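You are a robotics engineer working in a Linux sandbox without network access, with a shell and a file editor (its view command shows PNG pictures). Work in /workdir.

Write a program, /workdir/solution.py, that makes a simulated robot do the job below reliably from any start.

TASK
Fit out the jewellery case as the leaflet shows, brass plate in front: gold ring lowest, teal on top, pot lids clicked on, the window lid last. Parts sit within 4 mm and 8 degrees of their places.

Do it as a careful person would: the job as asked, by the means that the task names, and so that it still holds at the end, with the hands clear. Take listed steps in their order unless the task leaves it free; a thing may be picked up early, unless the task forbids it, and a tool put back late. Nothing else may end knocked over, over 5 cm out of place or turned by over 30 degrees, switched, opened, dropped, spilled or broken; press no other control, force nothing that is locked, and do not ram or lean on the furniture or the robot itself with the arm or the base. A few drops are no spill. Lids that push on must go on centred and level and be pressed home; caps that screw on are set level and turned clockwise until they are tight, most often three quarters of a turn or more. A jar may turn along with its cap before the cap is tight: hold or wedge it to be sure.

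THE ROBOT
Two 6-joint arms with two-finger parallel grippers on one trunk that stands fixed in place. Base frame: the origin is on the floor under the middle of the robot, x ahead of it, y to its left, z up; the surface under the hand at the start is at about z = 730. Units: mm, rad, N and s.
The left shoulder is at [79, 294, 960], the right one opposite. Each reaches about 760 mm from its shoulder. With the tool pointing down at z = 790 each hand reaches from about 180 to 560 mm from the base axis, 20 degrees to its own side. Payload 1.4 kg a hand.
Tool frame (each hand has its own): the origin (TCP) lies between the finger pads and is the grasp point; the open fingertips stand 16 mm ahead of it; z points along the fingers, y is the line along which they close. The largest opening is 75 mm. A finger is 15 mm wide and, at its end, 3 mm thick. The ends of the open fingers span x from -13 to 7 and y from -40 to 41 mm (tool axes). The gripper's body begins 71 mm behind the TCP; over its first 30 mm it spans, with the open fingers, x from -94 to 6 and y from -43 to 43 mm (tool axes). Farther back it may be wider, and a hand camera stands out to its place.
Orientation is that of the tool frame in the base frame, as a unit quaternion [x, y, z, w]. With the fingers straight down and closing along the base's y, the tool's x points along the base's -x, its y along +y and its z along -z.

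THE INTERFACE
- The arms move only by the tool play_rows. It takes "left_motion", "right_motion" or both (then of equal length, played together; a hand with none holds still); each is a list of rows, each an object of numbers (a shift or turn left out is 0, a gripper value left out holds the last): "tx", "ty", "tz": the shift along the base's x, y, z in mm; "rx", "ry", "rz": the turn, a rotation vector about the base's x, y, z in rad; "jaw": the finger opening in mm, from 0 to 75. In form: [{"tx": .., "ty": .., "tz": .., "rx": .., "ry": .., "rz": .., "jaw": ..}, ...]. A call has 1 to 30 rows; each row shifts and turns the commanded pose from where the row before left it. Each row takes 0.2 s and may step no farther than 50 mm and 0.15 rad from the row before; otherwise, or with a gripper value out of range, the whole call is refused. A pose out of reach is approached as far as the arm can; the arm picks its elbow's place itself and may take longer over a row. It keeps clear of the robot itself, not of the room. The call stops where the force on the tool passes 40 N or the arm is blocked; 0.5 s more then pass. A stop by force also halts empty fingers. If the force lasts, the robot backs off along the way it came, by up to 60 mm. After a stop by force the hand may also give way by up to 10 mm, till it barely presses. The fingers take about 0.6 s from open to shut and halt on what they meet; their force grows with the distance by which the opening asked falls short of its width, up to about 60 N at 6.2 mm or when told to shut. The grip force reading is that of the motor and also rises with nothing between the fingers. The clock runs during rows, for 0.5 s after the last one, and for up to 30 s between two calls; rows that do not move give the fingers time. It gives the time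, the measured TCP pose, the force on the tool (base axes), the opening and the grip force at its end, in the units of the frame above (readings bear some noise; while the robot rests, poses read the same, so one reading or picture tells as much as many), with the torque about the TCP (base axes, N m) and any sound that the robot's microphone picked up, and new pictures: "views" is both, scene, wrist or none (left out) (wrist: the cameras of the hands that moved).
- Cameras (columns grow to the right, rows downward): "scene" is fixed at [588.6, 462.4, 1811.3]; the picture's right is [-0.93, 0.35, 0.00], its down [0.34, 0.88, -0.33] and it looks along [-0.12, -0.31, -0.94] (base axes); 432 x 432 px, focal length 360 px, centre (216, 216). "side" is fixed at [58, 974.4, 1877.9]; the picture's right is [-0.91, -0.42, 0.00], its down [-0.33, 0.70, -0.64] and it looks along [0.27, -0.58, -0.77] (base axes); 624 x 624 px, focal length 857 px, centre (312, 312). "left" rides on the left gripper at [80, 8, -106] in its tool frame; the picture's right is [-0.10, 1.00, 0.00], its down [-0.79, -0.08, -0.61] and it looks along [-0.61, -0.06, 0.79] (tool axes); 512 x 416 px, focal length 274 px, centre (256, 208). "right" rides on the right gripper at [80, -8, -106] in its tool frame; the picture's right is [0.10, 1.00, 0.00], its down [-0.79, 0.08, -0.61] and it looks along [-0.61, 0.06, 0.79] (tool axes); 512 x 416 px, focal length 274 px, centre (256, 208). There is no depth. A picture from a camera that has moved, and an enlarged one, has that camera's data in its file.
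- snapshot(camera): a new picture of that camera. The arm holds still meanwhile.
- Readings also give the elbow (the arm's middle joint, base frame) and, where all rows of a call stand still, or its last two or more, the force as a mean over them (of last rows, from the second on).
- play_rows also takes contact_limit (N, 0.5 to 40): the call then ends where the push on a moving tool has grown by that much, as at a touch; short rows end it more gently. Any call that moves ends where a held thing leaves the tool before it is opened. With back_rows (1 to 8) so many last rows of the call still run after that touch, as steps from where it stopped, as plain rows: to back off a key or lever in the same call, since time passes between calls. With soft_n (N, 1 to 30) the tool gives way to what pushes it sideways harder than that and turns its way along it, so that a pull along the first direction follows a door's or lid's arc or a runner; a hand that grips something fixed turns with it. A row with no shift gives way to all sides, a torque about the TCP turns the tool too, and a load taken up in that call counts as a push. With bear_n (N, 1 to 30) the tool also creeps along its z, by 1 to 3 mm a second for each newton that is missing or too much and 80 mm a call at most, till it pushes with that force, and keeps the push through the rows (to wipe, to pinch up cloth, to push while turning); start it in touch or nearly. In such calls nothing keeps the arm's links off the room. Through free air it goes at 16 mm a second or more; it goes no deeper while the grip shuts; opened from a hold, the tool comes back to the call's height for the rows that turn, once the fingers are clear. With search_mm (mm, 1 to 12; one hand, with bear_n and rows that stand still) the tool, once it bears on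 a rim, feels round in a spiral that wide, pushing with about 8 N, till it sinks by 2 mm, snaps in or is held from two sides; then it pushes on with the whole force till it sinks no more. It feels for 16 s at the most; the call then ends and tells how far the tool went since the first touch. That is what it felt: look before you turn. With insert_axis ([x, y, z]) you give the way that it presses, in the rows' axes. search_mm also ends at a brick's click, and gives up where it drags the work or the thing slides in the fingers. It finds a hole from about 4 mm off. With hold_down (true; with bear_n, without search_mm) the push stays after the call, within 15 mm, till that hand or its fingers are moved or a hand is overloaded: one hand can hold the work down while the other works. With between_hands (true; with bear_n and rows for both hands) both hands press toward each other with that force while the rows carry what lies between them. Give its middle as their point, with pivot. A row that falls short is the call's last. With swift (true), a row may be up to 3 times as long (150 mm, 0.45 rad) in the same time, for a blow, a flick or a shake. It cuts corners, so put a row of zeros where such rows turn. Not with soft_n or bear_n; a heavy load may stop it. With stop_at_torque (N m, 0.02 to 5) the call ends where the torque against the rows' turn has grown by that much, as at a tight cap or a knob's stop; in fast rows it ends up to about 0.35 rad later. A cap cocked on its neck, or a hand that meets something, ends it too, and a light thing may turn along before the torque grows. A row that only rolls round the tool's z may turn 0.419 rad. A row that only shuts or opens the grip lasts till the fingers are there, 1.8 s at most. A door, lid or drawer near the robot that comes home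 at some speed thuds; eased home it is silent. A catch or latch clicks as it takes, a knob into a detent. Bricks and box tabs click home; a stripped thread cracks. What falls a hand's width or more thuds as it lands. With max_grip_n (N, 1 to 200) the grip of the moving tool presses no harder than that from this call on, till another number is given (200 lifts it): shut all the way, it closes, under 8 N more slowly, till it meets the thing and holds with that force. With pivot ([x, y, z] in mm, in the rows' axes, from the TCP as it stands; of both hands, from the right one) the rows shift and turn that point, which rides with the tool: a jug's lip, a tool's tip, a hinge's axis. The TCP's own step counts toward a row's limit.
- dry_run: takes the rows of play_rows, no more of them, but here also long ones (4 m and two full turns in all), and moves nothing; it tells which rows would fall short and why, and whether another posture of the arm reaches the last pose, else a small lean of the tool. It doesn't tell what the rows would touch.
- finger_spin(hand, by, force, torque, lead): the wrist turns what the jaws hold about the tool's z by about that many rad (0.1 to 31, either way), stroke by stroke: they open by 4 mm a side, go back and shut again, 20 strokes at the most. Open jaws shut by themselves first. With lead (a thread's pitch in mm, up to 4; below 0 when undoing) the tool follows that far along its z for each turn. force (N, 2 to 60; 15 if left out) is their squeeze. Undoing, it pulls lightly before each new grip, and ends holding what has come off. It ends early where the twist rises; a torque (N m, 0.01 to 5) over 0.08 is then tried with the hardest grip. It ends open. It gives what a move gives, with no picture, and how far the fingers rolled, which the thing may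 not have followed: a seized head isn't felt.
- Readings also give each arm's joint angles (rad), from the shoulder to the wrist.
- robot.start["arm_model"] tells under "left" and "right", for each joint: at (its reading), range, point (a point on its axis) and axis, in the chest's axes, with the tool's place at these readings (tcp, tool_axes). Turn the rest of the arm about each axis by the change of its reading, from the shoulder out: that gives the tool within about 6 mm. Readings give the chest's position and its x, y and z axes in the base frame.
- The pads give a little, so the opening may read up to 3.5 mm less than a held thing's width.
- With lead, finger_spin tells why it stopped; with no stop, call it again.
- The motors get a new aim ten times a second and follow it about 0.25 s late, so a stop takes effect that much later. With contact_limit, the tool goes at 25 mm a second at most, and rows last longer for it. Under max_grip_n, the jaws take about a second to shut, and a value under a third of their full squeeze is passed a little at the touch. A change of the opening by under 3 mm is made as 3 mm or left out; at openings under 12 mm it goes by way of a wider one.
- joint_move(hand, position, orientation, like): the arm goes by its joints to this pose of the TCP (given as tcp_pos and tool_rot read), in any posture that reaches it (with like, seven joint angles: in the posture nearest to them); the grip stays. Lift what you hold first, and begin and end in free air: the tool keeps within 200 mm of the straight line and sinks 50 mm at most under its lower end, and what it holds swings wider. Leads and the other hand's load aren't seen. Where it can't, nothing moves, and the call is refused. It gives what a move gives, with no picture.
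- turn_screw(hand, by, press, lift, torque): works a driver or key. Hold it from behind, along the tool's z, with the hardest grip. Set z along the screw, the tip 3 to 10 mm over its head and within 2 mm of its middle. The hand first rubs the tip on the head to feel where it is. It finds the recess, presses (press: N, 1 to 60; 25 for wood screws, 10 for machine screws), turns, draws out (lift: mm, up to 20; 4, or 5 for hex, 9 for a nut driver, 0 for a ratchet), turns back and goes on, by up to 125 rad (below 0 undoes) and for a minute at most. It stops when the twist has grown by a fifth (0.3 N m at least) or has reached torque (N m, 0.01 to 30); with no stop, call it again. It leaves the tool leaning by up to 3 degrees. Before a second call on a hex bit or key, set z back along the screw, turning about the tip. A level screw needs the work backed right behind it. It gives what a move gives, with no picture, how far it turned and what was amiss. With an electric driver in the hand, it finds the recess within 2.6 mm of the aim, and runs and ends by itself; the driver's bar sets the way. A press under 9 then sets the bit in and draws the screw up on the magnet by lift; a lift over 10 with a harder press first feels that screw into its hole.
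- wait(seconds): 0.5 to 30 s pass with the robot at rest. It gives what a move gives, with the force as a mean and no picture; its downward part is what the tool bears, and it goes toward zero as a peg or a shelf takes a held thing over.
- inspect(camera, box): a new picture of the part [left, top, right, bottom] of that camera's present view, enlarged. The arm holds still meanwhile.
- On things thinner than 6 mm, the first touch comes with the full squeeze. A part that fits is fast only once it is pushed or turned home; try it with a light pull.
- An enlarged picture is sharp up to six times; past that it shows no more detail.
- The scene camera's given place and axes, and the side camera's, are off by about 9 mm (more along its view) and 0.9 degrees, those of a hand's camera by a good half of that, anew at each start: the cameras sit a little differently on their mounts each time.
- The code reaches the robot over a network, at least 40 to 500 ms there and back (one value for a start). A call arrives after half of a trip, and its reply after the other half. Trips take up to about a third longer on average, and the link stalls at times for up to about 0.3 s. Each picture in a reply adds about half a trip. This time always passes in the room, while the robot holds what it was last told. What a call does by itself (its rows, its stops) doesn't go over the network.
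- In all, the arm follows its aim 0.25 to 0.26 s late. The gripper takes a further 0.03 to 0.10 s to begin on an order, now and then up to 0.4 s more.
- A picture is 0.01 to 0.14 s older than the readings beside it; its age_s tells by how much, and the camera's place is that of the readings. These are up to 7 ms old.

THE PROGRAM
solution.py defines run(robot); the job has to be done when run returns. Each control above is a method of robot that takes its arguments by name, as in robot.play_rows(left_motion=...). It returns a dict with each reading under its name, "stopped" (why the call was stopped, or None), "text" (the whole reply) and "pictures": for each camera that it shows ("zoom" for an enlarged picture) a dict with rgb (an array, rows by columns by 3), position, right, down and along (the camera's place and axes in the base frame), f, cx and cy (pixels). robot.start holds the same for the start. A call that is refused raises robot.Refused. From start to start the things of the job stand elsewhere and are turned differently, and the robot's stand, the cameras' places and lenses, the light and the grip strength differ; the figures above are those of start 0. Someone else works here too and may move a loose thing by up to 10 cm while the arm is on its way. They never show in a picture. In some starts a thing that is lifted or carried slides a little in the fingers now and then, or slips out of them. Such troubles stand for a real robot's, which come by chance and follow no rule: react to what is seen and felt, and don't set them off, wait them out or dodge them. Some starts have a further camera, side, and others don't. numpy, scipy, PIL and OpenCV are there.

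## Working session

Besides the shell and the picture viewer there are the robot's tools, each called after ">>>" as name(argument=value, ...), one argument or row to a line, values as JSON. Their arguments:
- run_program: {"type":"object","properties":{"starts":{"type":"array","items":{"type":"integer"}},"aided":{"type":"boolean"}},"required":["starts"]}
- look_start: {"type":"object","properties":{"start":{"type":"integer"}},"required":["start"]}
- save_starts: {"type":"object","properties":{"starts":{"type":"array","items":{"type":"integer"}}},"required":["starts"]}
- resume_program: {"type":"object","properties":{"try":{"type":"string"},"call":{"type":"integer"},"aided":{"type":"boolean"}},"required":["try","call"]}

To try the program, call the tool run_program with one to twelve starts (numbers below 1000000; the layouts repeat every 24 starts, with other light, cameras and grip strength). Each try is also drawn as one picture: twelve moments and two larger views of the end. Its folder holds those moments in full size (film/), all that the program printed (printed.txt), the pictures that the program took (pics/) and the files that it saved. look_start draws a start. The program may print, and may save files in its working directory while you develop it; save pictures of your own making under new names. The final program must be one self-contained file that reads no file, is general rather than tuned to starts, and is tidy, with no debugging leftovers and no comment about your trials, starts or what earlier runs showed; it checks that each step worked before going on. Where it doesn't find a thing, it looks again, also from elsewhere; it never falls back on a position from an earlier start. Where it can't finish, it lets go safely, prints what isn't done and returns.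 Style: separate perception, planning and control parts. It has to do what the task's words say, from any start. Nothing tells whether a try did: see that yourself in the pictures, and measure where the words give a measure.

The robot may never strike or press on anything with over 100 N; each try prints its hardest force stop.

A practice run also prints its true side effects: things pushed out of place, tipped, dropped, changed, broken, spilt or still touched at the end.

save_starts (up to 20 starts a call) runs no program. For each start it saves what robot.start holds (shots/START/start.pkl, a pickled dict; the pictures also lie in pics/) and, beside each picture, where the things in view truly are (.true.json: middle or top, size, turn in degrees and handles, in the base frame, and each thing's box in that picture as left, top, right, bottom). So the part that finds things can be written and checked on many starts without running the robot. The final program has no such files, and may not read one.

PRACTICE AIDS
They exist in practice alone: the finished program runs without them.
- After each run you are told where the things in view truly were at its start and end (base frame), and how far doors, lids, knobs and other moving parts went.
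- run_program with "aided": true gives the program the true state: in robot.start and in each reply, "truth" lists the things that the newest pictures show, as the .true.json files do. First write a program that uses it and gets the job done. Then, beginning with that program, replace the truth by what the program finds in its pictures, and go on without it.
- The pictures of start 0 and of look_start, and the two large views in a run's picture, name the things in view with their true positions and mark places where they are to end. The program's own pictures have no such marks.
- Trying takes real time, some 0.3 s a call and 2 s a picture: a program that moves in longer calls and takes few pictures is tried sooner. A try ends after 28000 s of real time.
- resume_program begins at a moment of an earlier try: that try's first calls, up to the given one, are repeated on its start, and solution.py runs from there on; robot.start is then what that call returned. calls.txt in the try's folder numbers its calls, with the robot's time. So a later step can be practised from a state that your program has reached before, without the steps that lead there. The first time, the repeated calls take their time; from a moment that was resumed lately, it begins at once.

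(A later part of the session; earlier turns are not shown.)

```bash
cd /workdir; ls; wc -l src/*; ls runs | tail -12; cat exp/e11.py
```

```text
__pycache__
dev
exp
pics
runs
shots
solution.py
src
start0
tmp
   104 src/00_base.py
   217 src/10_shapes.py
   240 src/12_things.py
   135 src/20_arm.py
   101 src/22_calib.py
   178 src/30_view.py
   142 src/40_survey.py
   301 src/50_plan.py
   262 src/60_hand.py
   441 src/70_job.py
  2121 total
020_start9
021_start9
022_start9
023_start9
024_start0
024_start12
024_start19
024_start22
024_start3
024_start9
025_start1
025_start2

def experiment(job):
    job.scene=Scene(standing(600,130,MAT));rng=np.random.default_rng(int(_R.start['left_tcp_pos'][0]*10))
    pt=16*Z;tol=np.array([.6,.6,2.5,.02,.02,.1])
    for h in job.hands:
        s=np.sign(h.kinematics.base[1])
        for k in range(6):
            while True:
                p=np.array([rng.uniform(350,620),s*rng.uniform(-50,250),835]);lean=rng.choice([0,.13,.26,.5])
                G=shift(p)@tool_axes(rng.choice([0,np.pi/2,-np.pi/2])*(lean==0)+bearing(h,p)*(lean>0)+rng.uniform(-.5,.5)*(lean>0),lean)
                if posture_costs(h,G[None])[0]<3: break
            job.travel(h,shift(Z*35)@G)
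            A=h.short_of(G,pt,8);log('POSE',h.side,p,lean,difference(A,G)*[1,1,1,1e3,1e3,1e3])
            h.go(straight(h.pose,A),speed=8,free=False);log('  arr',h.miss(A,pt)*[1,1,1,1e3,1e3,1e3])
            for i in range(3):
                if np.abs(h.miss(A,pt)/tol).max()<1: break
                h.creep(A,pt,tol);log('  trim',h.miss(A,pt)*[1,1,1,1e3,1e3,1e3])
            for i in range(3):
                ht=-h.miss(G,pt)[2];S=h.short_of(G,pt,max(ht-3,0))
                h.creep(S,pt,tol*[1,1,.4,2,2,1],elbow=False);log('  sink %.1f'%-h.miss(G,pt)[2],h.miss(S,pt)*[1,1,1,1e3,1e3,1e3],h.force[2])
```

```bash
cd /workdir; cat src/60_hand.py
```

```text
# ============================================================================ control

STILL = np.zeros(6)


class Hand:
    """One arm with its gripper and camera. It is steered joint by joint, ahead of each joint's friction."""

    ROW_KEYS = ('tx', 'ty', 'tz', 'rx', 'ry', 'rz')
    STIFFNESS = np.array([80, 80, 80, 10, 10, 10]) * 1e3
    JERK = np.array([0.4, 0.8, 2.5, 0.4, 0.4, 0.4]) / 1e3

    def __init__(self, robot, side):
        self.robot, self.side = robot, side
        self.kinematics = Kinematics(robot.start, side)
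        self.calibration = Calibration(self.kinematics, robot.start, side)
        self.friction = Friction(self.kinematics)
        self.motor = self.aim = self.kinematics.motor_angles(robot.start, side)
        self.slack = self.heading = STILL
        self.grasp = self.load = self.partner = None
        self.reply, self.picture = robot.start, robot.start['pictures'][side]

    @property
    def q(self):
        return self.calibration.links(self.motor, self.slack)

    @property
    def pose(self):
        return self.kinematics.pose(self.q)

    @property
    def gap(self):
        return self.reply[f'{self.side}_finger_gap']

    @property
    def holding(self):
        return bool(self.grasp) and self.gap > max(self.grasp.width - 4.8, self.grasp.width / 2)

    @property
    def cargo(self):
        """Points round the held part, in the tool frame."""
        return apply(inverse(self.grasp.pose), self.load.shape.hull) if self.grasp else np.zeros((0, 3))

    @property
    def force(self):
        return np.array(self.reply.get(f'{self.side}_mean force', self.reply[f'{self.side}_force']))

    @property
    def body(self):
        return Body(Gripper(self.gap), self.pose)

    def view(self):
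        """What the hand's camera sees now."""
        if self.picture is None:
            self.picture = self.robot.snapshot(camera=self.side)['pictures'][self.side]
        return View(self.picture, self.pose @ self.calibration.mount, [self.body])

    def closeup(self, point, width=135):
        """An enlarged view of about so many mm round a point."""
        plain = View(self.robot.start['pictures'][self.side], self.pose @ self.calibration.mount, [self.body])
        half = plain.size / 2 * min(width * plain.scale(point) / plain.size[0], 1)
        middle = plain.project(point).clip(half, plain.size - half)
        box = np.r_[middle - half, middle + half].round().astype(int).tolist()
        return View(self.robot.inspect(camera=self.side, box=box)['pictures']['zoom'], plain.camera, plain.hands)

    def aim_for(self, q, direction):
        """The motor aims that bring the links to q, moving in the given directions (0: stay)."""
        motor = q - self.calibration.bias(q - self.calibration.offset) + self.calibration.play * direction
        return motor + self.friction.lead(q, direction)

    def take_in(self, reply, direction=STILL):
        motor = self.kinematics.motor_angles(reply, self.side)
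        drifted = np.clip(self.slack + (motor - self.motor) / np.maximum(self.calibration.play, 5e-4), -1, 1)
        self.reply, self.motor, self.slack = reply, motor, np.where(direction, direction, drifted)
        self.picture = (reply.get('pictures') or {}).get(self.side)

    def restart(self):
        """Give the robot the present posture as its aim, so that both count rows from the same pose again."""
        self.aim, self.heading = self.kinematics.confined(self.aim_for(self.q, STILL)), STILL
        pose = self.kinematics.pose(self.aim)
        log('   restart', self.side, pose[:3, 3]) #dev
        try:
            self.take_in(self.robot.joint_move(hand=self.side, position=pose[:3, 3].tolist(), like=list(self.reply[f'{self.side}_joint angles']),
                                               orientation=Rotation.from_matrix(pose[:3, :3]).as_quat().tolist()))
        except self.robot.Refused as refusal:
            raise Trouble(f'the {self.side} arm cannot go on: {refusal}') from refusal

    def play(self, aims, direction=STILL, jaw=None, look=False, **options):
        """Send one row for each set of motor aims, and take in the readings."""
        rows, pose = [], self.kinematics.pose(self.aim)
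        for aim in aims:
            self.aim = self.kinematics.confined(aim)
            goal = self.kinematics.pose(self.aim)
            step, pose = difference(goal, pose), goal
            parts = int(max(norm(step[:3]) / 49, norm(step[3:]) / 0.148)) + 1
            rows += [dict(zip(self.ROW_KEYS, (step / parts).tolist())) for _ in range(parts)]
        if jaw is not None:
            rows[0]['jaw'] = float(np.clip(jaw, 0, 75))
        for first in range(0, len(rows), 30):
            shown = {'views': 'wrist'} if look and first + 30 >= len(rows) else {}
            reply = self.robot.play_rows(**{f'{self.side}_motion': rows[first:first + 30]}, **shown, **options)
            self.partner.take_in(reply)
            if reply['stopped'] or 'out of reach' in reply['text']:
                self.take_in(reply)
                self.restart()
                if reply['stopped']:
                    raise Trouble(f'the {self.side} arm stopped: {reply["stopped"]}')
                raise OutOfReach(f'the {self.side} arm fell short')
        self.take_in(reply, direction)

    def follow(self, path, speed=32.0, free=True, **options):
        """Move along a list of joint angles at about so many mm a row, easing in at the end."""
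        path = np.array([self.q, *path])
        poses = [self.kinematics.pose(q) for q in path]
        steps = np.array([difference(b, a) for a, b in itertools.pairwise(poses)])
        lengths = np.r_[0, np.cumsum(np.max([norm(steps[:, :3], axis=1), 280 * norm(steps[:, 3:], axis=1),
                                             200 * np.abs(np.diff(path, axis=0)).max(1)], axis=0) + 1e-6)]
        left, stride = [0.0], min(speed, 3.0)
        while left[-1] + 1.3 * stride < lengths[-1]:
            left.append(left[-1] + stride)
            stride = min(speed, stride * 1.9, (lengths[-1] - left[-1]) / 2 + 3)
        rows = np.array([np.interp(lengths[-1] - np.array(left[::-1]), lengths, column) for column in path.T]).T
        aims = [self.aim_for(path[0], 0.8 * np.sign(rows[0] - path[0]) * (np.abs(rows[0] - path[0]) > 0.002))]
        direction, mark, run = STILL, path[0], STILL
        for q in rows:
            moved = np.abs(q - mark) > 0.002
            heading = np.where(moved, np.sign(q - mark), direction)
            run = np.where(heading == direction, run, 0) + np.abs(q - mark) * moved
            direction, mark = heading, np.where(moved, q, mark)
            aims.append(self.aim_for(q, direction))
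        self.heading = direction
        self.play(aims + aims[-1:], direction * (run > 0.006), **options)
        if free and np.abs(self.q - path[-1]).max() < 0.025:
            self.friction.learn(self.q, direction * (run > 0.015), self.aim - self.motor)

    def go(self, poses, **options):
        """Move the tool through a list of poses."""
        self.follow([self.kinematics.nearest(pose) for pose in poses], **options)

    def travel(self, poses, **options):
        """Move through free air, and make sure of arriving."""
        try:
            self.go(poses, **options)
            if np.abs(self.q - self.kinematics.nearest(poses[-1])).max() < 0.035:
                return
            log('   off goal', (self.q - self.kinematics.solve(poses[-1])[0]) * 1e3) #dev
            self.restart()
        except OutOfReach:
            pass
        self.go(straight(self.pose, poses[-1]), **options)

    def set_jaw(self, opening, **options):
        self.play([self.aim], jaw=opening, **options)

    def relax(self):
        """Stop pressing on whatever the tool touches."""
        self.heading = STILL
        self.play([self.aim_for(self.q, STILL)] * 2)

    def rise(self):
        """Stop pressing, and draw the hand straight up to where it can travel."""
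        self.relax()
        self.go(straight(self.pose, hover_over(shift(Z * 10) @ self.pose, self.cargo)), speed=12, free=False)

    def miss(self, goal, point):
        """By how much the tool is off a goal: the shift that a point of it lacks, and the turn."""
        return np.r_[apply(goal, point) - apply(self.pose, point), difference(goal, self.pose)[3:]]

    def creep(self, goal, point, tolerance, elbow=True):
        """Make one small step to a goal, weighing the miss of a point on the tool and the turn by a tolerance.

        A joint that goes on in its last direction makes a surer step than one that has to turn round, and
        the elbow moves in jerks, so of all sets of joints the one is used that promises the least miss.
        """
        q, error = self.q, self.miss(goal, point) / tolerance
        rows = self.kinematics.jacobian(q, apply(self.pose, point)) / np.array(tolerance)[:, None]

        def step_with(used):
            chosen = rows * used
            return np.linalg.solve(chosen.T @ chosen + np.eye(6) / 0.1 ** 2, chosen.T @ error)

        def promise(step):
            doubt = np.where(np.sign(step) == self.heading, self.JERK, 0.6 * self.friction.NOISE + self.JERK) * (step != 0)
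            return np.sum((error - rows @ step) ** 2) + np.sum((rows * doubt) ** 2)

        step = min(map(step_with, grid(*[[0, 1]] * 2, [0, elbow], *[[0, 1]] * 3)[1:]), key=promise)
        step /= max(1, np.abs(step).max() / 0.06)
        direction = np.sign(step)
        fresh = self.aim_for(q + step, direction * np.where(np.abs(step) < 0.008, 0.9, 1.0))
        aim = np.where((direction == self.heading) | (direction == 0), self.aim + step, fresh)
        before = (self.side, self.heading, self.motor, self.aim, q, step) #dev
        self.heading = np.where(direction, direction, self.heading)
        # The robot ignores very small steps, so the shoulder is rocked within its friction on the way.
        self.play([aim - np.eye(6)[1] * 0.012 * (self.heading[1] or 1), aim, aim])
        _creeps.append((_R.calls, *before, self.motor, self.aim, self.q)) #dev

    def short_of(self, goal, point, height):
        """The pose from which a point on the tool sinks by a height to the goal without the elbow."""
        q = self.kinematics.nearest(goal)
        rows = self.kinematics.jacobian(q, apply(goal, point)) * [1, 1, 0, 1, 1, 1] * np.repeat([1, 10], 3)[:, None]
        return self.kinematics.pose(q + np.linalg.lstsq(rows, np.r_[height * Z, 0, 0, 0], rcond=None)[0])

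    def trim(self, goal, point, tolerance, tries=5):
        """Bring a point on the tool to where it is at the goal."""
        for _ in range(tries):
            if np.abs(self.miss(goal, point) / tolerance).max() < 1:
                break
            self.creep(goal, point, tolerance)
        log('   trim', _, self.miss(goal, point) * [1, 1, 1, 1e3, 1e3, 1e3]) #dev

    def sink(self, goal, point, tolerance, stride=4.0):
        """Lower a point on the tool to its goal step by step, until it is held up; gives how far it is short."""
        height = least = -self.miss(goal, point)[2]
        waits = 0
        while height > 1.2 and waits < 3:
            stage = shift(Z * max(height - (3 if waits else stride), 0)) @ goal
            self.creep(stage, point, tolerance)
            height = -self.miss(goal, point)[2]
            log('   sink %.1f' % height, self.miss(stage, point) * [1, 1, 1, 1e3, 1e3, 1e3], self.force[2]) #dev
            waits = 0 if height < least - 1 else waits + 1 + (self.force[2] > 6.5)
            least = min(least, height)
        return height

    def rub(self, goals, feet, load=3.0):
        """Bear down on those of some points on the tool that are held up, and push them sideways to one goal after the other.

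        Tells whether they have all dropped. The elbow, which cannot make fine steps, is left to its friction.
        """
        level, pushes = apply(self.pose, feet)[:, 2].max(), np.full(len(feet), 0.3)
        for goal in goals:
            courses = unit((apply(goal, feet) - apply(self.pose, feet)) * [1, 1, 0])
            for _ in range(8):
                here = apply(self.pose, feet)
                ways, caught = (apply(goal, feet) - here) * [1, 1, 0], here[:, 2] > level - 1.8
                log('   rub', ways[:, :2].ravel(), here[:, 2] - level, pushes, self.force[2]) #dev
                if not caught.any():
                    return True
                pushed = caught & (np.sum(ways * courses, axis=1) > 0.3)
                if not pushed.any():
                    break
                ways = unit(ways) * pushed[:, None]
                rows = np.array([self.kinematics.jacobian(self.q, point)[:3] for point in here]) * [1, 1, 0, 1, 1, 1]
                wanted = np.where(caught[:, None], ways - 0.4 * Z, 0)
                step = np.linalg.lstsq(np.vstack([*rows, np.diag([600, 10, 10, 10, 10, 10])]), np.r_[wanted.ravel(), STILL], rcond=None)[0]
                self.heading = np.sign(step) * (np.abs(step) * norm(rows, axis=1).max(0) > 0.2)
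                forces = ways * pushes[:, None] - np.outer(caught, Z) * load / caught.sum()
                aim = self.aim_for(self.q, self.heading) + sum(map(self.pushing, here, forces))
                self.play([(self.aim + aim) / 2, aim, aim, aim])
                pushes += 0.3 * (pushed & (np.sum((apply(self.pose, feet) - here) * ways, axis=1) < 0.4))
            pushes = np.maximum(pushes - 0.3, 0.3)
        return False

    def pushing(self, point, force):
        """By how much the aims have to change for a point on the tool to push with a further force."""
        return self.kinematics.jacobian(self.q, point)[:3].T @ force / self.STIFFNESS

    def press(self, point, force):
        """Push with a point on the tool, with a further force that grows slowly; tells whether a click was heard."""
        self.play([self.aim + share * self.pushing(point, force) for share in (0.25, 0.5, 0.75, 1, 1, 1)])
        return 'click' in self.reply['text']
```

```bash
cd /workdir; cat src/70_job.py
```

```text
# ============================================================================ the job

SURE, GOOD = 0.42, 0.72


class Job:
    """Looks, picks, places and checks, one part after the other."""

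    def __init__(self, robot):
        self.hands = [Hand(robot, side) for side in ('left', 'right')]
        self.hands[1].partner, self.hands[0].partner = self.hands
        self.scene = Scene(standing(400, 130, MAT))
        self.busy, self.helper = set(self.hands), None

    # ------------------------------------------------------------------ moving about

    def travel(self, hand, goal, **options):
        """Take a hand, and the part that it holds, to a tool pose; the other hand gets out of the way first."""
        for other in self.busy - {hand}:
            self.park(other)
        self.busy.add(hand)
        hand.travel(route(hand, goal, self.scene, hand.cargo), **options)

    def park(self, hand):
        side = np.sign(hand.kinematics.base[1])
        hand.travel(route(hand, shift([250, side * 560, 1000]) @ tool_axes(side * 0.9, 0.1), self.scene))
        self.busy.discard(hand)
        self.helper = None

    def look_from(self, hand, q, jaw=75):
        self.travel(hand, hand.kinematics.pose(q), jaw=jaw, look=True)
        return hand.view()

    def nearest_hand(self, point):
        return min(self.hands, key=lambda hand: norm(point - hand.kinematics.base))

    # ------------------------------------------------------------------ finding things

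    def sight_case(self, hand, reach, swing):
        """Add what the hand's camera sees of the empty case and of the fingers to the calibration."""
        view = hand.view()
        fingers, case = find_fingers(view, hand), find_case(view, self.scene.case, reach, swing)
        log('  sight', hand.side, round(fingers.support * 100), round(case.support * 100), case.count, difference(case.pose, self.scene.case)[:3]) #dev
        if fingers.support > 0.5:
            hand.calibration.finger_sightings.append(sighting_of(hand, view, fingers, [0.3] * 3 + [0.002] * 3))
        if case.support < 0.5 or case.count < 150:
            return False
        hand.calibration.case_sightings.append(sighting_of(hand, view, case, [0.4] * 3 + [0.0015] * 3))
        self.scene.case = calibrate([each.calibration for each in self.hands], case.pose if reach > 100 else self.scene.case)
        self.scene.table = self.scene.case.copy()
        return True

    def calibrate(self, hand, spots, reach):
        """Find the case by looking at some spots, then learn the arm's errors from views of it."""
        known = []
        for spot in spots:
            q, _ = lookout(hand, self.scene, spot + grid(span(reach / 2, reach / 2), span(reach, reach), [30]), known, MAT + 170)
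            if q is not None:
                known.append(self.look_from(hand, q))
                if self.sight_case(hand, reach + 30, 0.2):
                    break
        else:
            raise Trouble('the case was not found')
        for count, q in enumerate(calibration_tour(hand, self.scene, 6)):
            self.look_from(hand, q, jaw=(55, 35, 75)[count % 3])
            self.sight_case(hand, 30 if count < 2 else 15, 0.1 * (count < 2))
        if len(hand.calibration.case_sightings) < 4:
            raise Trouble(f'the {hand.side} camera did not see the case often enough')

    def scan(self, hand, spots, views, enough, most):
        """Take further views of some spots for as long as they add enough."""
        for _ in range(most):
            q, gain = lookout(hand, self.scene, spots, views)
            log('  scan', hand.side, round(gain * 100)) #dev
            if gain < enough:
                break
            views.append(self.look_from(hand, q, jaw=0))

    def scan_table(self, hand, views, enough):
        spots = apply(self.table_area[0], grid(*(span(half, 45) for half in self.table_area[1]), [15]))
        mine = [self.nearest_hand(spot) is hand and not self.scene.within_case(shift(spot)) for spot in spots]
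        self.scan(hand, spots[mine], views, enough, 5)

    @property
    def table_area(self):
        return self.scene.table @ shift([-40, -30, 0]), (230, 450)

    def survey(self):
        """Calibrate both arms and find every part."""
        scene, views = self.scene, []
        for hand in self.hands:
            if hand is self.hands[0]:
                self.calibrate(hand, [np.array([500, y, MAT]) for y in (130, 130, 280, 0, -150)], 150)
            else:
                self.calibrate(hand, [scene.case[:3, 3]] * 3, 40)
            self.scan_table(hand, views, 0.05)
        model = Scene(scene.case)
        model.add_rack(np.eye(4))
        rack = model.loaded_rack()
        large, small = [rack, scene.parts[-1]], scene.parts[3:-1]
        for swing in (0.1, 0.5, np.pi):
            large = find_parts(views, scene, large, self.table_area, swing)
            if rack.pose is not None and scene.rack is None:
                scene.add_rack(rack.pose)
            small = find_parts(views, scene, small, self.table_area)
            if not large + small:
                keep('survey', views, scene.bodies()) #dev
                return order_by_reach(self.hands, scene)
            for hand in self.hands[::-1]:
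                self.scan_table(hand, views, 0.008)
        raise Trouble('not found: ' + ', '.join(part.name for part in large + small))

    def search(self, hand, part):
        """Find a part that is not where it was: first round there, then all over the table."""
        scene, last = self.scene, part.pose
        area, views = (standing(*last[:2, 3], MAT, np.arctan2(last[1, 0], last[0, 0])), (120, 120)), [hand.view()]
        spots = apply(area[0], grid(span(120, 40), span(120, 40), [15]))
        for _ in range(3):
            self.scan(hand, spots, views, 0.01, 1)
            if not find_parts(views, scene, [part], area):
                return
        for each in self.hands:
            self.scan_table(each, views, 0.03)
            if not find_parts(views, scene, [part], self.table_area):
                return
        part.pose = last
        raise Trouble(f'the {part.name} was not found again')

    def spot(self, view, part, reach, swing=0.2):
        """Look for a loose part near where it was last seen; tells whether it is there."""
        if part.racked:
            score, fit = locate(view, self.scene.loaded_rack(), self.scene.rack.pose, reach, [], swing / 3)
            log('  rack', round(score * 100), fit.count, difference(fit.pose, self.scene.rack.pose) * [1, 1, 1, 57, 57, 57]) #dev
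            if score > SURE:
                self.scene.move_rack(fit.pose)
            return score > SURE
        score, fit = locate(view, part, part.pose, reach, self.scene.bodies(but=part), swing)
        log('  spot', part.name, round(score * 100), fit.count, difference(fit.pose, part.pose) * [1, 1, 1, 57, 57, 57]) #dev
        if score > SURE:
            part.pose = nearest_twin(part.kind, fit.pose, part.pose)
        return score > SURE

    def spot_neighbours(self, view, part, offset):
        """Bring the things near a part up to date, which were thought to be off by about the same offset."""
        for other in self.scene.parts:
            if other is not part and not other.inside and other.kind.radius < 50 and norm(other.pose[:2, 3] - part.pose[:2, 3]) < 200:
                if view.sees(apply(shift(offset) @ other.pose, other.shape.core)).mean() > 0.8:
                    self.spot(view, other, 8 + norm(offset))

    def sure_case(self, views, others, but, reach):
        fit = fit_case(views, self.scene, others, but, reach)
        log('  case', round(fit.support * 100), fit.count, difference(fit.pose, self.scene.case) * [1, 1, 1, 1e3, 1e3, 1e3]) #dev
        if fit.support < 0.35 or fit.count < 40:
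            keep('lost case', views, [Body(CASE, fit.pose)]) #dev
            raise Trouble('the case is not where it was')
        return fit.pose

    def call_helper(self, hand, part):
        """Have the other hand's camera watch the held part, if it can get there."""
        helper = hand.partner
        q = watch_post(helper, hand, self.scene, part, shift(Z * part.kind.gates[0][0]) @ nearest_twin(part.kind, destination(self.scene, part), part.pose))
        log('  helper', None if q is None else (helper.kinematics.pose(q) @ helper.calibration.mount)[:3, 3] - part.pose[:3, 3]) #dev
        if q is not None:
            self.busy.add(helper)
            helper.travel(route(helper, helper.kinematics.pose(q), self.scene), jaw=75)
            self.helper = helper

    def watch_load(self, hand, views, part, slide):
        """Bring the grip up to date; tells how far the part has slid in it."""
        guess = hand.pose @ inverse(hand.grasp.pose)
        score, fit = fit_load(views, part, hand.pose, guess, self.scene.bodies(but=part), slide)
        step = difference(inverse(hand.pose) @ fit.pose, inverse(hand.grasp.pose))
        log('  load', round(score * 100), fit.count, step * [1, 1, 1, 1e3, 1e3, 1e3], 'gap', hand.gap) #dev
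        part.pose = fit.pose if score > 0.3 else guess
        hand.grasp = hand.grasp._replace(pose=inverse(part.pose) @ hand.pose)
        return max(norm(step[:3]), 40 * norm(step[3:]))

    def watch(self, hand, part, slide=3):
        """Look at the held part and at the place where it is going."""
        scene, part.pose = self.scene, hand.pose @ inverse(hand.grasp.pose)
        views = [hand.view(), hand.closeup(apply(hand.pose, [12, 0, 22]))] if part.kind.radius < 50 else [hand.view()]
        scene.move_case(self.sure_case(views, [part.body], part, 12 if slide > 3 else 3))
        if self.helper:
            view = self.helper.closeup(apply(part.pose, 10 * Z), 2 * part.kind.radius + 110)
            view.hands.append(hand.body)
            view.move(scene.case @ inverse(self.sure_case([view], [part.body], part, 12)))
            view.hands[1] = hand.body
            views.append(view)
        slid = self.watch_load(hand, views, part, slide)
        for other in part.onto:
            fit = refine(views[1:], other.shape, other.pose, belief([0.7, 0.7, 0.4, 0.01, 0.01, 0.02]), scene.bodies(but=other), reaches=(6, 4, 3))
            log('  onto', round(fit.support * 100), fit.count, difference(fit.pose, other.pose) * [1, 1, 1, 1e3, 1e3, 1e3]) #dev
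            other.pose = fit.pose
        keep('watch ' + part.name, views, scene.bodies()) #dev
        return slid

    # ------------------------------------------------------------------ taking and placing

    def approach(self, part, aside):
        """Bring the best hand over a part and make sure where that is; gives the move to be made."""
        for _ in range(6):
            move = plan_move(self.hands, self.scene, part, aside=aside)
            if not move:
                return None
            log(' plan', part.name, describe(move, part, self.scene)) #dev
            hand, before = move.hand, part.pose
            self.travel(hand, hover_over(part.pose @ move.start @ move.grasp.pose), jaw=75, look=True)
            if part.inside:
                return move
            if self.spot(hand.view(), part, 22):
                self.spot_neighbours(hand.view(), part, part.pose[:3, 3] - before[:3, 3])
                keep('hover ' + part.name, [hand.view()], self.scene.bodies()) #dev
            else:
                keep('gone ' + part.name, [hand.view()], self.scene.bodies()) #dev
                self.search(hand, part)
                continue
            step = difference(part.pose, before)
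            if norm(step[:3]) < 5 and norm(step[3:]) < 0.07:
                return move
        raise Trouble(f'the {part.name} does not stay in one place')

    def pick(self, part, move):
        """Come down on a part, grip it and lift it."""
        hand, width = move.hand, move.grasp.width
        tool = part.pose @ move.start @ move.grasp.pose
        rise = apply(part.pose, part.shape.hull)[:, 2].max() + 4 - apply(tool, Gripper.TIP * Z)[2]
        part.failures.append((hand.side, tool))
        hand.set_jaw(move.opening)
        hand.go(straight(hand.pose, shift(Z * rise) @ tool), speed=14)
        if part.inside:
            self.scene.move_case(self.sure_case([hand.view()], [part.body], part, 6))
        else:
            view = hand.view() if part.kind.radius > 50 else hand.closeup(apply(tool, 10 * Z))
            found = self.spot(view, part, 4, 0.05)
            keep('pick ' + part.name, [view], [part.body]) #dev
            if not found:
                raise Trouble(f'the {part.name} is not under the hand')
        tool = part.pose @ move.start @ move.grasp.pose
        leeway = np.clip((move.opening - width) / 8, 0.6, 1.3)
        tolerance = [leeway, leeway, 1.5, 0.015, 0.015, 0.015]
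        hand.trim(shift(Z * rise) @ tool, Gripper.TIP * Z, tolerance)
        if hand.sink(tool, Gripper.TIP * Z, tolerance, 6) > 4.2:
            raise Trouble(f'the fingers did not get down beside the {part.name}')
        hand.set_jaw(0, max_grip_n=part.kind.squeeze)
        log('  gap', hand.gap, 'of', width, hand.reply[hand.side + '_gripper_force']) #dev
        if not width - 4.8 < hand.gap < width + 2.5:
            raise Trouble(f'the fingers did not close on the {part.name}')
        hand.grasp, hand.load, part.inside, part.racked = move.grasp, part, False, False
        part.failures.pop()
        hand.rise()

    def let_go(self, hand, opening):
        hand.relax()
        hand.set_jaw(opening)
        hand.grasp = hand.load = None
        hand.rise()

    def carry(self, part, move, aside):
        """Bring a held part over the end of its move; if it has slid on the way, the move is planned anew."""
        hand = move.hand
        for _ in range(4):
            release = move.release if move.halt else destination(self.scene, part) @ move.release
            self.travel(hand, hover_over(release @ hand.grasp.pose, hand.cargo), look=True)
            if not hand.holding:
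                raise Trouble(f'the {part.name} has left the fingers')
            part.pose = hand.pose @ inverse(hand.grasp.pose)
            if part.kind.watched and not move.halt and not self.helper:
                self.call_helper(hand, part)
            slid = self.watch_load(hand, [hand.view()], part, 8) if move.halt else self.watch(hand, part, 8)
            if slid < (4 if part.kind.radius < 50 else 8):
                break
            move = plan_move(self.hands, self.scene, part, hand, aside) or move
            log(' replan', part.name, describe(move, part, self.scene)) #dev
        return move

    def put_down(self, part, move):
        """Set a held part down at a halt."""
        hand = move.hand
        tool = move.release @ hand.grasp.pose
        hand.go(straight(hand.pose, shift(Z * 12) @ tool), speed=14)
        hand.sink(shift(-12 * Z) @ tool, np.zeros(3), [1.5, 1.5, 1, 0.02, 0.02, 0.03])
        pose = hand.pose @ inverse(hand.grasp.pose)
        self.let_go(hand, move.parting)
        part.pose = pose if tilt_of(pose) > 0.7 else standing(*pose[:2, 3], lowest(part.shape, pose), yaw_of(pose))

    def tool_over(self, hand, part, release, height, bias=np.zeros(3)):
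        """The tool pose that has the held part at a height over its release pose; the bias is a shift along, across and about z."""
        goal = nearest_twin(part.kind, destination(self.scene, part) @ release, part.pose)
        axes = frame(self.scene.case[:3, :3], goal[:3, 3]) @ turn(Z * yaw_of(part.place))
        return axes @ standing(*bias[:2], height, bias[2]) @ inverse(axes) @ goal @ hand.grasp.pose

    def line_up(self, hand, part, tool):
        point = inverse(hand.grasp.pose)[:3, 3]
        log('  line up', hand.miss(tool, point) * [1, 1, 1, 1e3, 1e3, 1e3]) #dev
        if norm(hand.miss(tool, point)[:3]) > 4:
            hand.go(straight(hand.pose, tool), speed=8, free=False)
        hand.trim(tool, point, part.kind.tolerance, 3)

    def work_past(self, hand, part, release, axis):
        """Rub a held part over what it has caught on; tells whether it has dropped."""
        kind = part.kind
        self.watch(hand, part)
        sides = np.eye(3)[[axis, 1 - axis]]
        lack = (inverse(part.pose) @ self.tool_over(hand, part, release, 0) @ inverse(hand.grasp.pose))[:3, 3]
        sides[0] *= np.sign(lack[axis]) or 1
        biases = [size * side for side, sizes in zip(sides, [(1.2, -1.2, 2.2, -2.2), (1.2, -1.2)]) for size in sizes]
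        if len(kind.feet) != 2:
            biases = [np.zeros(3), *(biases[k] for k in (0, 4, 1, 5, 2, 3))]
        return hand.rub([self.tool_over(hand, part, release, 0, bias) for bias in biases], apply(inverse(hand.grasp.pose), kind.feet))

    def insert(self, part, move):
        """Lower a held part to its place, lining it up afresh above everything that it could catch on."""
        hand, kind = move.hand, part.kind
        floor = lowest(part.shape, move.release)
        gates = [(height - floor, axis) for height, axis in kind.gates if height > floor]
        stops = [height + 4 for height, _ in gates[:2]] + [4] * (not kind.snug) + [-1]
        self.line_up(hand, part, self.tool_over(hand, part, move.release, stops[0] + 1))
        for above, below in itertools.pairwise(stops):
            free = False
            for _ in range(8):
                if not free:
                    self.watch(hand, part)
                    self.line_up(hand, part, self.tool_over(hand, part, move.release, above))
                short = hand.sink(self.tool_over(hand, part, move.release, below), inverse(hand.grasp.pose)[:3, 3], kind.tolerance, kind.stride)
                if short < 4.2:
                    break
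                free = self.work_past(hand, part, move.release, min(gates, key=lambda gate: abs(gate[0] - below - short))[1])
                if not free:
                    self.line_up(hand, part, self.tool_over(hand, part, move.release, above + 2))
            else:
                raise Trouble(f'the {part.name} does not go in')
        self.watch(hand, part)
        log('  seated', difference(part.pose, nearest_twin(kind, destination(self.scene, part) @ move.release, part.pose)) * [1, 1, 1, 1e3, 1e3, 1e3]) #dev
        if kind is POT_LID:
            self.click_on(hand, part)
        pose = hand.pose @ inverse(hand.grasp.pose)
        self.let_go(hand, move.parting)
        part.pose, part.inside = nearest_twin(kind, destination(self.scene, part), pose), True

    def click_on(self, hand, part):
        """Press a pot lid harder and harder until it clicks."""
        for _ in range(4):
            clicked = hand.press(part.pose[:3, 3], -Z * 7)
            log('  pressed', difference(hand.pose, part.pose @ hand.grasp.pose) * [1, 1, 1, 1e3, 1e3, 1e3], hand.force) #dev
            if clicked:
                return

    # ------------------------------------------------------------------ checking

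    def good_view(self, part, known=()):
        """A hand whose camera has been brought to where it shows a part well."""
        spots = apply(part.pose, part.shape.core[:6])
        for hand in self.busy if not known else ():
            if sight((hand.pose @ hand.calibration.mount)[None], spots)[0].mean() > 0.85 and hand.gap > 70:
                return hand
        options = [(hand, *lookout(hand, self.scene, spots, known)) for hand in self.hands]
        hand, q, _ = max(options, key=lambda option: option[2] * (1 + 0.5 * (option[0] in self.busy)))
        self.look_from(hand, q)
        return hand

    def examine(self, part):
        """Look where a part has come to rest in the case, twice if it seems amiss; gives its error as a share of what is allowed."""
        scene, closeups = self.scene, []
        for _ in range(2):
            hand, before = self.good_view(part, closeups), scene.case
            views = [hand.view(), hand.closeup(apply(part.pose, 15 * Z), max(135, 2.4 * part.kind.radius))]
            scene.move_case(self.sure_case(views, [part.body], part, 8))
            for view in closeups:
                view.move(scene.case @ inverse(before))
            closeups.append(views[1])
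            score, fit = fit_seated(closeups, part, scene.bodies(but=part))
            goal = nearest_twin(part.kind, scene.case @ part.place, fit.pose)
            step = difference(fit.pose, goal)
            error = max(norm(step[:3]) / 4, norm(step[3:]) / (8 * DEG))
            log(' examine', part.name, hand.side, round(score * 100), fit.count, step * [1, 1, 1, 57, 57, 57]) #dev
            keep('examine ' + part.name, views, scene.bodies(but=part) + [Body(part.shape, fit.pose)]) #dev
            if score > SURE and error < GOOD:
                break
        part.pose = fit.pose
        return error if score > 0.3 else np.inf

    # ------------------------------------------------------------------ step by step

    def move_part(self, part, aside=False):
        """Make one move with a part: to its place or to a halt."""
        holder = next((hand for hand in self.hands if hand.grasp), None)
        if holder:
            part, aside = holder.load, aside or holder.load is not part
            move = plan_move(self.hands, self.scene, part, holder, aside)
        else:
            move = self.approach(part, aside)
        if not move:
            blocker = None if aside or holder else find_blocker(self.hands, self.scene, part)
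            if not blocker:
                raise Trouble(f'no arm can take the {part.name} to its place')
            return self.move_part(blocker, aside=True)
        if not holder:
            self.pick(part, move)
        move = self.carry(part, move, aside)
        (self.put_down if move.halt else self.insert)(part, move)

    def recover(self):
        """After a step that went wrong: draw the hands up, and look for a part that one of them has lost."""
        for hand in self.busy - {self.helper}:
            lost = hand.load if hand.grasp and not hand.holding else None
            if lost:
                lost.pose, hand.grasp, hand.load = hand.pose @ inverse(hand.grasp.pose), None, None
            elif not hand.grasp and hand.gap < 70:
                hand.set_jaw(hand.gap + 10)
            hand.rise()
            if lost:
                log('LOST', lost.name, lost.pose[:3, 3]) #dev
                self.search(hand, lost)

    def fit_in(self, part):
        """Bring a part to its place and see that it is there, trying again where something goes wrong."""
        repairs = 0
        for _ in range(10):
            try:
                if part.inside:
                    error = self.examine(part)
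                    repairs += 1
                    if error < GOOD or (error < 1.1 and (repairs > 2 or not plan_move(self.hands, self.scene, part))):
                        return
                self.move_part(part)
            except Trouble as trouble:
                log('TROUBLE', trouble) #dev
                self.recover()
        raise Trouble(f'the {part.name} could not be brought to its place')

    def do(self):
        if self.scene.rack is None: #dev
            self.survey()
        for part in self.scene.parts:
            if part.inside: continue #dev
            checkpoint(self, part) #dev
            self.fit_in(part)
        for hand in list(self.busy):
            self.park(hand)
```

```bash
cd /workdir; cat src/00_base.py src/10_shapes.py
```

```text
"""Fit out the jewellery case as its leaflet shows.

Lengths are in mm and angles in rad; poses are 4 x 4 matrices in the base frame.
The parts of the program, in order: geometry, models of the things and of the arms,
perception, planning, control, and the job itself.
"""
import copy
import itertools
from collections import namedtuple
from functools import cached_property

import cv2
import numpy as np
from scipy.ndimage import gaussian_filter1d
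from scipy.optimize import least_squares
from scipy.spatial.transform import Rotation


class Trouble(Exception):
    """A step did not work out."""


class OutOfReach(Trouble):
    """The robot would not go where it was told."""


# ============================================================================ geometry

X, Y, Z = np.eye(3)
DEG = np.pi / 180
norm = np.linalg.norm


def frame(rotation=np.eye(3), origin=(0, 0, 0)):
    pose = np.eye(4)
    pose[:3, :3], pose[:3, 3] = rotation, origin
    return pose


def shift(vector):
    return frame(origin=vector)


def turn(vector, about=(0, 0, 0)):
    """The motion that turns by a rotation vector about a point."""
    rotation = Rotation.from_rotvec(vector).as_matrix()
    return frame(rotation, about - rotation @ about)


def inverse(pose):
    return frame(pose[:3, :3].T, -pose[:3, :3].T @ pose[:3, 3])


def apply(pose, points):
    """Points moved by one pose, or by each of many."""
    moved = np.asarray(points) @ np.swapaxes(pose[..., :3, :3], -1, -2)
    return moved + (pose[:, None, :3, 3] if pose.ndim == 3 else pose[:3, 3])


def nudged(pose, step):
    """The pose shifted by step[:3] and turned about its own origin by step[3:]."""
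    return shift(step[:3]) @ turn(step[3:], pose[:3, 3]) @ pose


def difference(goal, pose):
    """The step for which nudged(pose, step) is the goal."""
    spin = Rotation.from_matrix(goal[:3, :3] @ pose[:3, :3].T).as_rotvec()
    return np.r_[goal[:3, 3] - pose[:3, 3], spin]


def unit(vectors):
    return vectors / (norm(vectors, axis=-1, keepdims=True) + 1e-12)


def wrap(angle, period=2 * np.pi):
    return (angle + period / 2) % period - period / 2


def yaw_of(pose):
    return np.arctan2(pose[1, 0] - pose[0, 1], pose[0, 0] + pose[1, 1])


def tilt_of(pose):
    return np.arccos(np.clip(pose[2, 2], -1, 1))


def standing(x, y, z, yaw=0.0):
    return shift([x, y, z]) @ turn(Z * yaw)


def tool_axes(yaw, lean, side=0.0):
    """The tool pointing down, tipped outward toward the direction yaw, and then sideways."""
    return turn(Z * yaw) @ turn(-Y * lean) @ turn(X * side) @ turn(Y * np.pi)


def grid(*axes):
    return np.stack(np.meshgrid(*axes, indexing='ij'), -1).reshape(-1, len(axes))


def span(half, step):
    """Evenly spaced values from -half to half that include zero."""
    count = int(half / step + 1e-6)
    return np.arange(-count, count + 1) * step


# ============================================================================ models of the things

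class Shape:
    """A rigid shape with its origin in the middle of its foot.

    Its solid is a union of rounded blocks and of tubes about z. What a camera can see of it is
    listed as ridges: points along a line, the line's direction, and the radius with which the
    surface curves round that line (zero for a sharp edge).
    """

    STEP = 2.0

    def __init__(self):
        self.blocks, self.tubes = [], []
        self.ridges = np.zeros((0, 7))

    def _add(self, points, tangents, radius):
        points, tangents = np.broadcast_arrays(np.atleast_2d(points), np.atleast_2d(tangents))
        self.ridges = np.vstack([self.ridges, np.c_[points, unit(tangents), np.full(len(points), radius)]])
        return self

    def line(self, *corners, radius=0.0):
        for a, b in itertools.pairwise(np.array(corners, float)):
            count = max(1, int(norm(b - a) / self.STEP))
            self._add(a + np.outer(np.arange(count) + 0.5, b - a) / count, b - a, radius)
        return self

    def arc(self, centre, size, first=X, second=Y, angle=2 * np.pi, radius=0.0):
        count = max(8, int(size * angle / self.STEP * 1.5))
        angles = (np.arange(count)[:, None] + 0.5) * angle / count
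        return self._add(centre + size * (np.cos(angles) * first + np.sin(angles) * second),
                         np.cos(angles) * second - np.sin(angles) * first, radius)

    def circle(self, size, z, radius=0.0):
        return self.arc(Z * z, size, radius=radius)

    def ball(self, centre, radius):
        return self._add(centre, grid(*[span(1, 1)] * 3)[14:], radius)

    def rectangle(self, x, y, z):
        return self.line((-x, -y, z), (x, -y, z), (x, y, z), (-x, y, z), (-x, -y, z))

    def block(self, low, high, radius=0.0, edges=False):
        low, high = np.minimum(low, high) + radius, np.maximum(low, high) - radius
        self.blocks.append(((low + high) / 2, (high - low) / 2, radius))
        if edges:
            corners = grid(*zip(low, high))
            for a, b in itertools.combinations(corners, 2):
                if np.count_nonzero(a - b) == 1:
                    self.line(a, b, radius=radius)
            for corner in corners if radius else ():
                self.ball(corner, radius)
        return self

    def tube(self, inner, outer, bottom, top):
        self.tubes.append((inner or -outer, outer, bottom, top))
        return self.line(Z * bottom, Z * top, radius=outer)

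    def bounds(self):
        corners = [centre + sign * (half + radius) for centre, half, radius in self.blocks for sign in (-1, 1)]
        corners += [corner for _, r, low, high in self.tubes for corner in ((-r, -r, low), (r, r, high))]
        corners = np.array(corners, float).reshape(-1, 3)
        return corners.min(0, initial=np.inf), corners.max(0, initial=-np.inf)

    @cached_property
    def core(self):
        """Some points that are spread through the solid."""
        low, high = self.bounds()
        points = np.random.default_rng(0).uniform(low, high, (1500, 3))
        return points[self.distance(points) < -0.7][:70]

    @cached_property
    def hull(self):
        """Points on the sharp edges and round the rounded ones, to judge how far the shape extends."""
        points = grid(*np.linspace(*self.bounds(), 9).T)
        slopes = np.stack([self.distance(points + 0.1 * axis) - self.distance(points - 0.1 * axis) for axis in np.eye(3)], -1)
        distance = self.distance(points)
        return (points - unit(slopes) * distance[:, None])[distance > -0.01][::2]

    def hides(self, points, eye):
        """Which points the solid hides from an eye."""
        if self.tubes or any(radius for _, _, radius in self.blocks):
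            return _ray_depth(self, points, eye) < -0.25
        hidden = np.zeros(len(points), bool)
        for centre, half, _ in self.blocks:
            enter, leave = _crossing(points, eye, centre - half + 0.1, centre + half - 0.1)
            hidden |= enter < leave
        return hidden

    def distance(self, points):
        """Signed distance of points from the solid."""
        nearest = np.full(points.shape[:-1], np.inf)
        for centre, half, radius in self.blocks:
            nearest = np.minimum(nearest, _box_distance(np.abs(points - centre) - half) - radius)
        if self.tubes:
            flat = np.stack([norm(points[..., :2], axis=-1), points[..., 2]], -1)
            for inner, outer, bottom, top in self.tubes:
                beyond = np.maximum((inner, bottom) - flat, flat - (outer, top))
                nearest = np.minimum(nearest, _box_distance(beyond))
        return nearest


def _box_distance(beyond):
    outside = np.maximum(beyond, 0)
    return np.sqrt(np.einsum('...i,...i', outside, outside)) + np.minimum(beyond.max(-1), 0)


def _crossing(points, eye, low, high):
    """At what shares of the way from each point to the eye that way enters and leaves a box."""
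    way = eye - points + 1e-9
    a, b = (low - points) / way, (high - points) / way
    return np.minimum(a, b).max(-1, initial=0), np.maximum(a, b).min(-1, initial=1)


def _ray_depth(shape, points, eye):
    """The least signed distance from a shape on the way from each point to the eye."""
    low, high = shape.bounds()
    enter, leave = _crossing(points, eye, low - 1, high + 1)
    depth, near = np.full(len(points), np.inf), enter < leave
    shares = enter[near, None] + (leave - enter)[near, None] * np.linspace(0, 1, 32) ** 1.5
    depth[near] = shape.distance(points[near, None] + shares[..., None] * (eye - points[near, None])).min(-1)
    return depth


class Body:
    """A shape at a pose."""

    def __init__(self, shape, pose):
        self.shape, self.pose = shape, pose
        self.low, self.high = shape.bounds()

    def hides(self, points, eye):
        back = inverse(self.pose)
        return self.shape.hides(apply(back, points), apply(back, eye))

    def distance(self, points, within):
        """Signed distance of points from the body; exact only for those that are within a margin."""
        local = apply(inverse(self.pose), points)
        near = ((local > self.low - within) & (local < self.high + within)).all(-1)
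        out = np.full(near.shape, float(within))
        out[near] = np.minimum(self.shape.distance(local[near]), within)
        return out


class Assembly:
    """Bodies that are fitted to a picture as one shape."""

    def __init__(self, bodies):
        self.bodies = bodies
        self.ridges = np.vstack([np.c_[apply(body.pose, body.shape.ridges[:, :3]), body.shape.ridges[:, 3:6] @ body.pose[:3, :3].T,
                                       body.shape.ridges[:, 6]] for body in bodies])

    @cached_property
    def core(self):
        return np.stack([apply(body.pose, body.shape.core[:30]) for body in self.bodies], 1).reshape(-1, 3)

    def bounds(self):
        return self.ridges[:, :3].min(0), self.ridges[:, :3].max(0)

    def hides(self, points, eye):
        hidden = np.zeros(len(points), bool)
        for body in self.bodies:
            hidden[~hidden] = body.hides(points[~hidden], eye)
        return hidden


class Gripper:
    """The hand at one opening, in the tool frame."""

    # Along a finger: z, x of its back edge, and its inner and outer face beyond half the opening.
    PROFILE = np.array([[-71, -94, 2.7, 26], [-54, -94, 2.7, 25.5], [-50, -80, 2.5, 23.8], [-38, -57, 1.9, 18.7],
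                        [-28, -42.8, 1.4, 14.5], [-16, -32.7, 0.8, 9.5], [-9, -26.8, 0.45, 7.05],
                        [-2, -20.85, 0.1, 5.95], [8, -12.7, 0, 4.15], [15.8, -5.2, 0, 2.75]])
    FRONT, TIP = 6.0, 15.8

    def __init__(self, gap):
        self.gap = gap

    def bounds(self):
        return np.array([-94, -66, -150]), np.array([self.FRONT, 66, self.TIP])

    def hides(self, points, eye):
        return _ray_depth(self, points, eye) < 1.0

    def distance(self, points):
        x, y, z = np.moveaxis(points, -1, 0)
        back, inner, outer = (np.interp(z, self.PROFILE[:, 0], column) for column in self.PROFILE.T[1:])
        side = np.abs(y) - self.gap / 2
        fingers = np.max([x - self.FRONT, back - x, z - self.TIP, -72 - z, inner - side, side - outer], axis=0)
        housing = np.max([x - self.FRONT, -94 - x, z + 53, np.abs(y) - 45], axis=0)
        return np.minimum(fingers, housing)

    def edges(self):
        """The edges of the open fingers that the hand's own camera sees."""
        shape = Shape()
        z, back, inner, outer = self.PROFILE[3:].T
        for sign in (1, -1):
            def y(beyond):
                return sign * (self.gap / 2 + beyond)
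            shape.line(*zip(np.full(len(z), self.FRONT), y(outer), z), (self.FRONT, y(0), self.TIP),
                       *list(zip(back, y(inner), z))[:0:-1])
            shape.line((self.FRONT, y(0.2), 0), (self.FRONT, y(2.75), -38))
        return shape

    def skin(self):
        """Points that cover the fingers, the housing, the wrist and the camera."""
        z = np.r_[np.arange(self.TIP, -20, -4), np.arange(-22, -72, -8)]
        back, inner, outer = (np.interp(z, self.PROFILE[:, 0], column) for column in self.PROFILE.T[1:])
        points = [np.c_[self.FRONT + share * (back - self.FRONT), sign * (self.gap / 2 + face), z]
                  for share in (0, 0.25, 0.5, 0.75, 1) for face in (inner, outer) for sign in (1, -1)]
        points.append(grid(np.linspace(-94, self.FRONT, 6), span(45, 15), [-54, -90]))
        points.append(grid([-75, -44, -13], [-30, 0, 30], [-130, -180, -230, -270]))
        points.append(grid([20, 45], [-12, 12], [-112]))
        points.append(grid([70, 85, 100], [-22, 0, 22], [-100, -115, -132]))
        return np.vstack(points)
```

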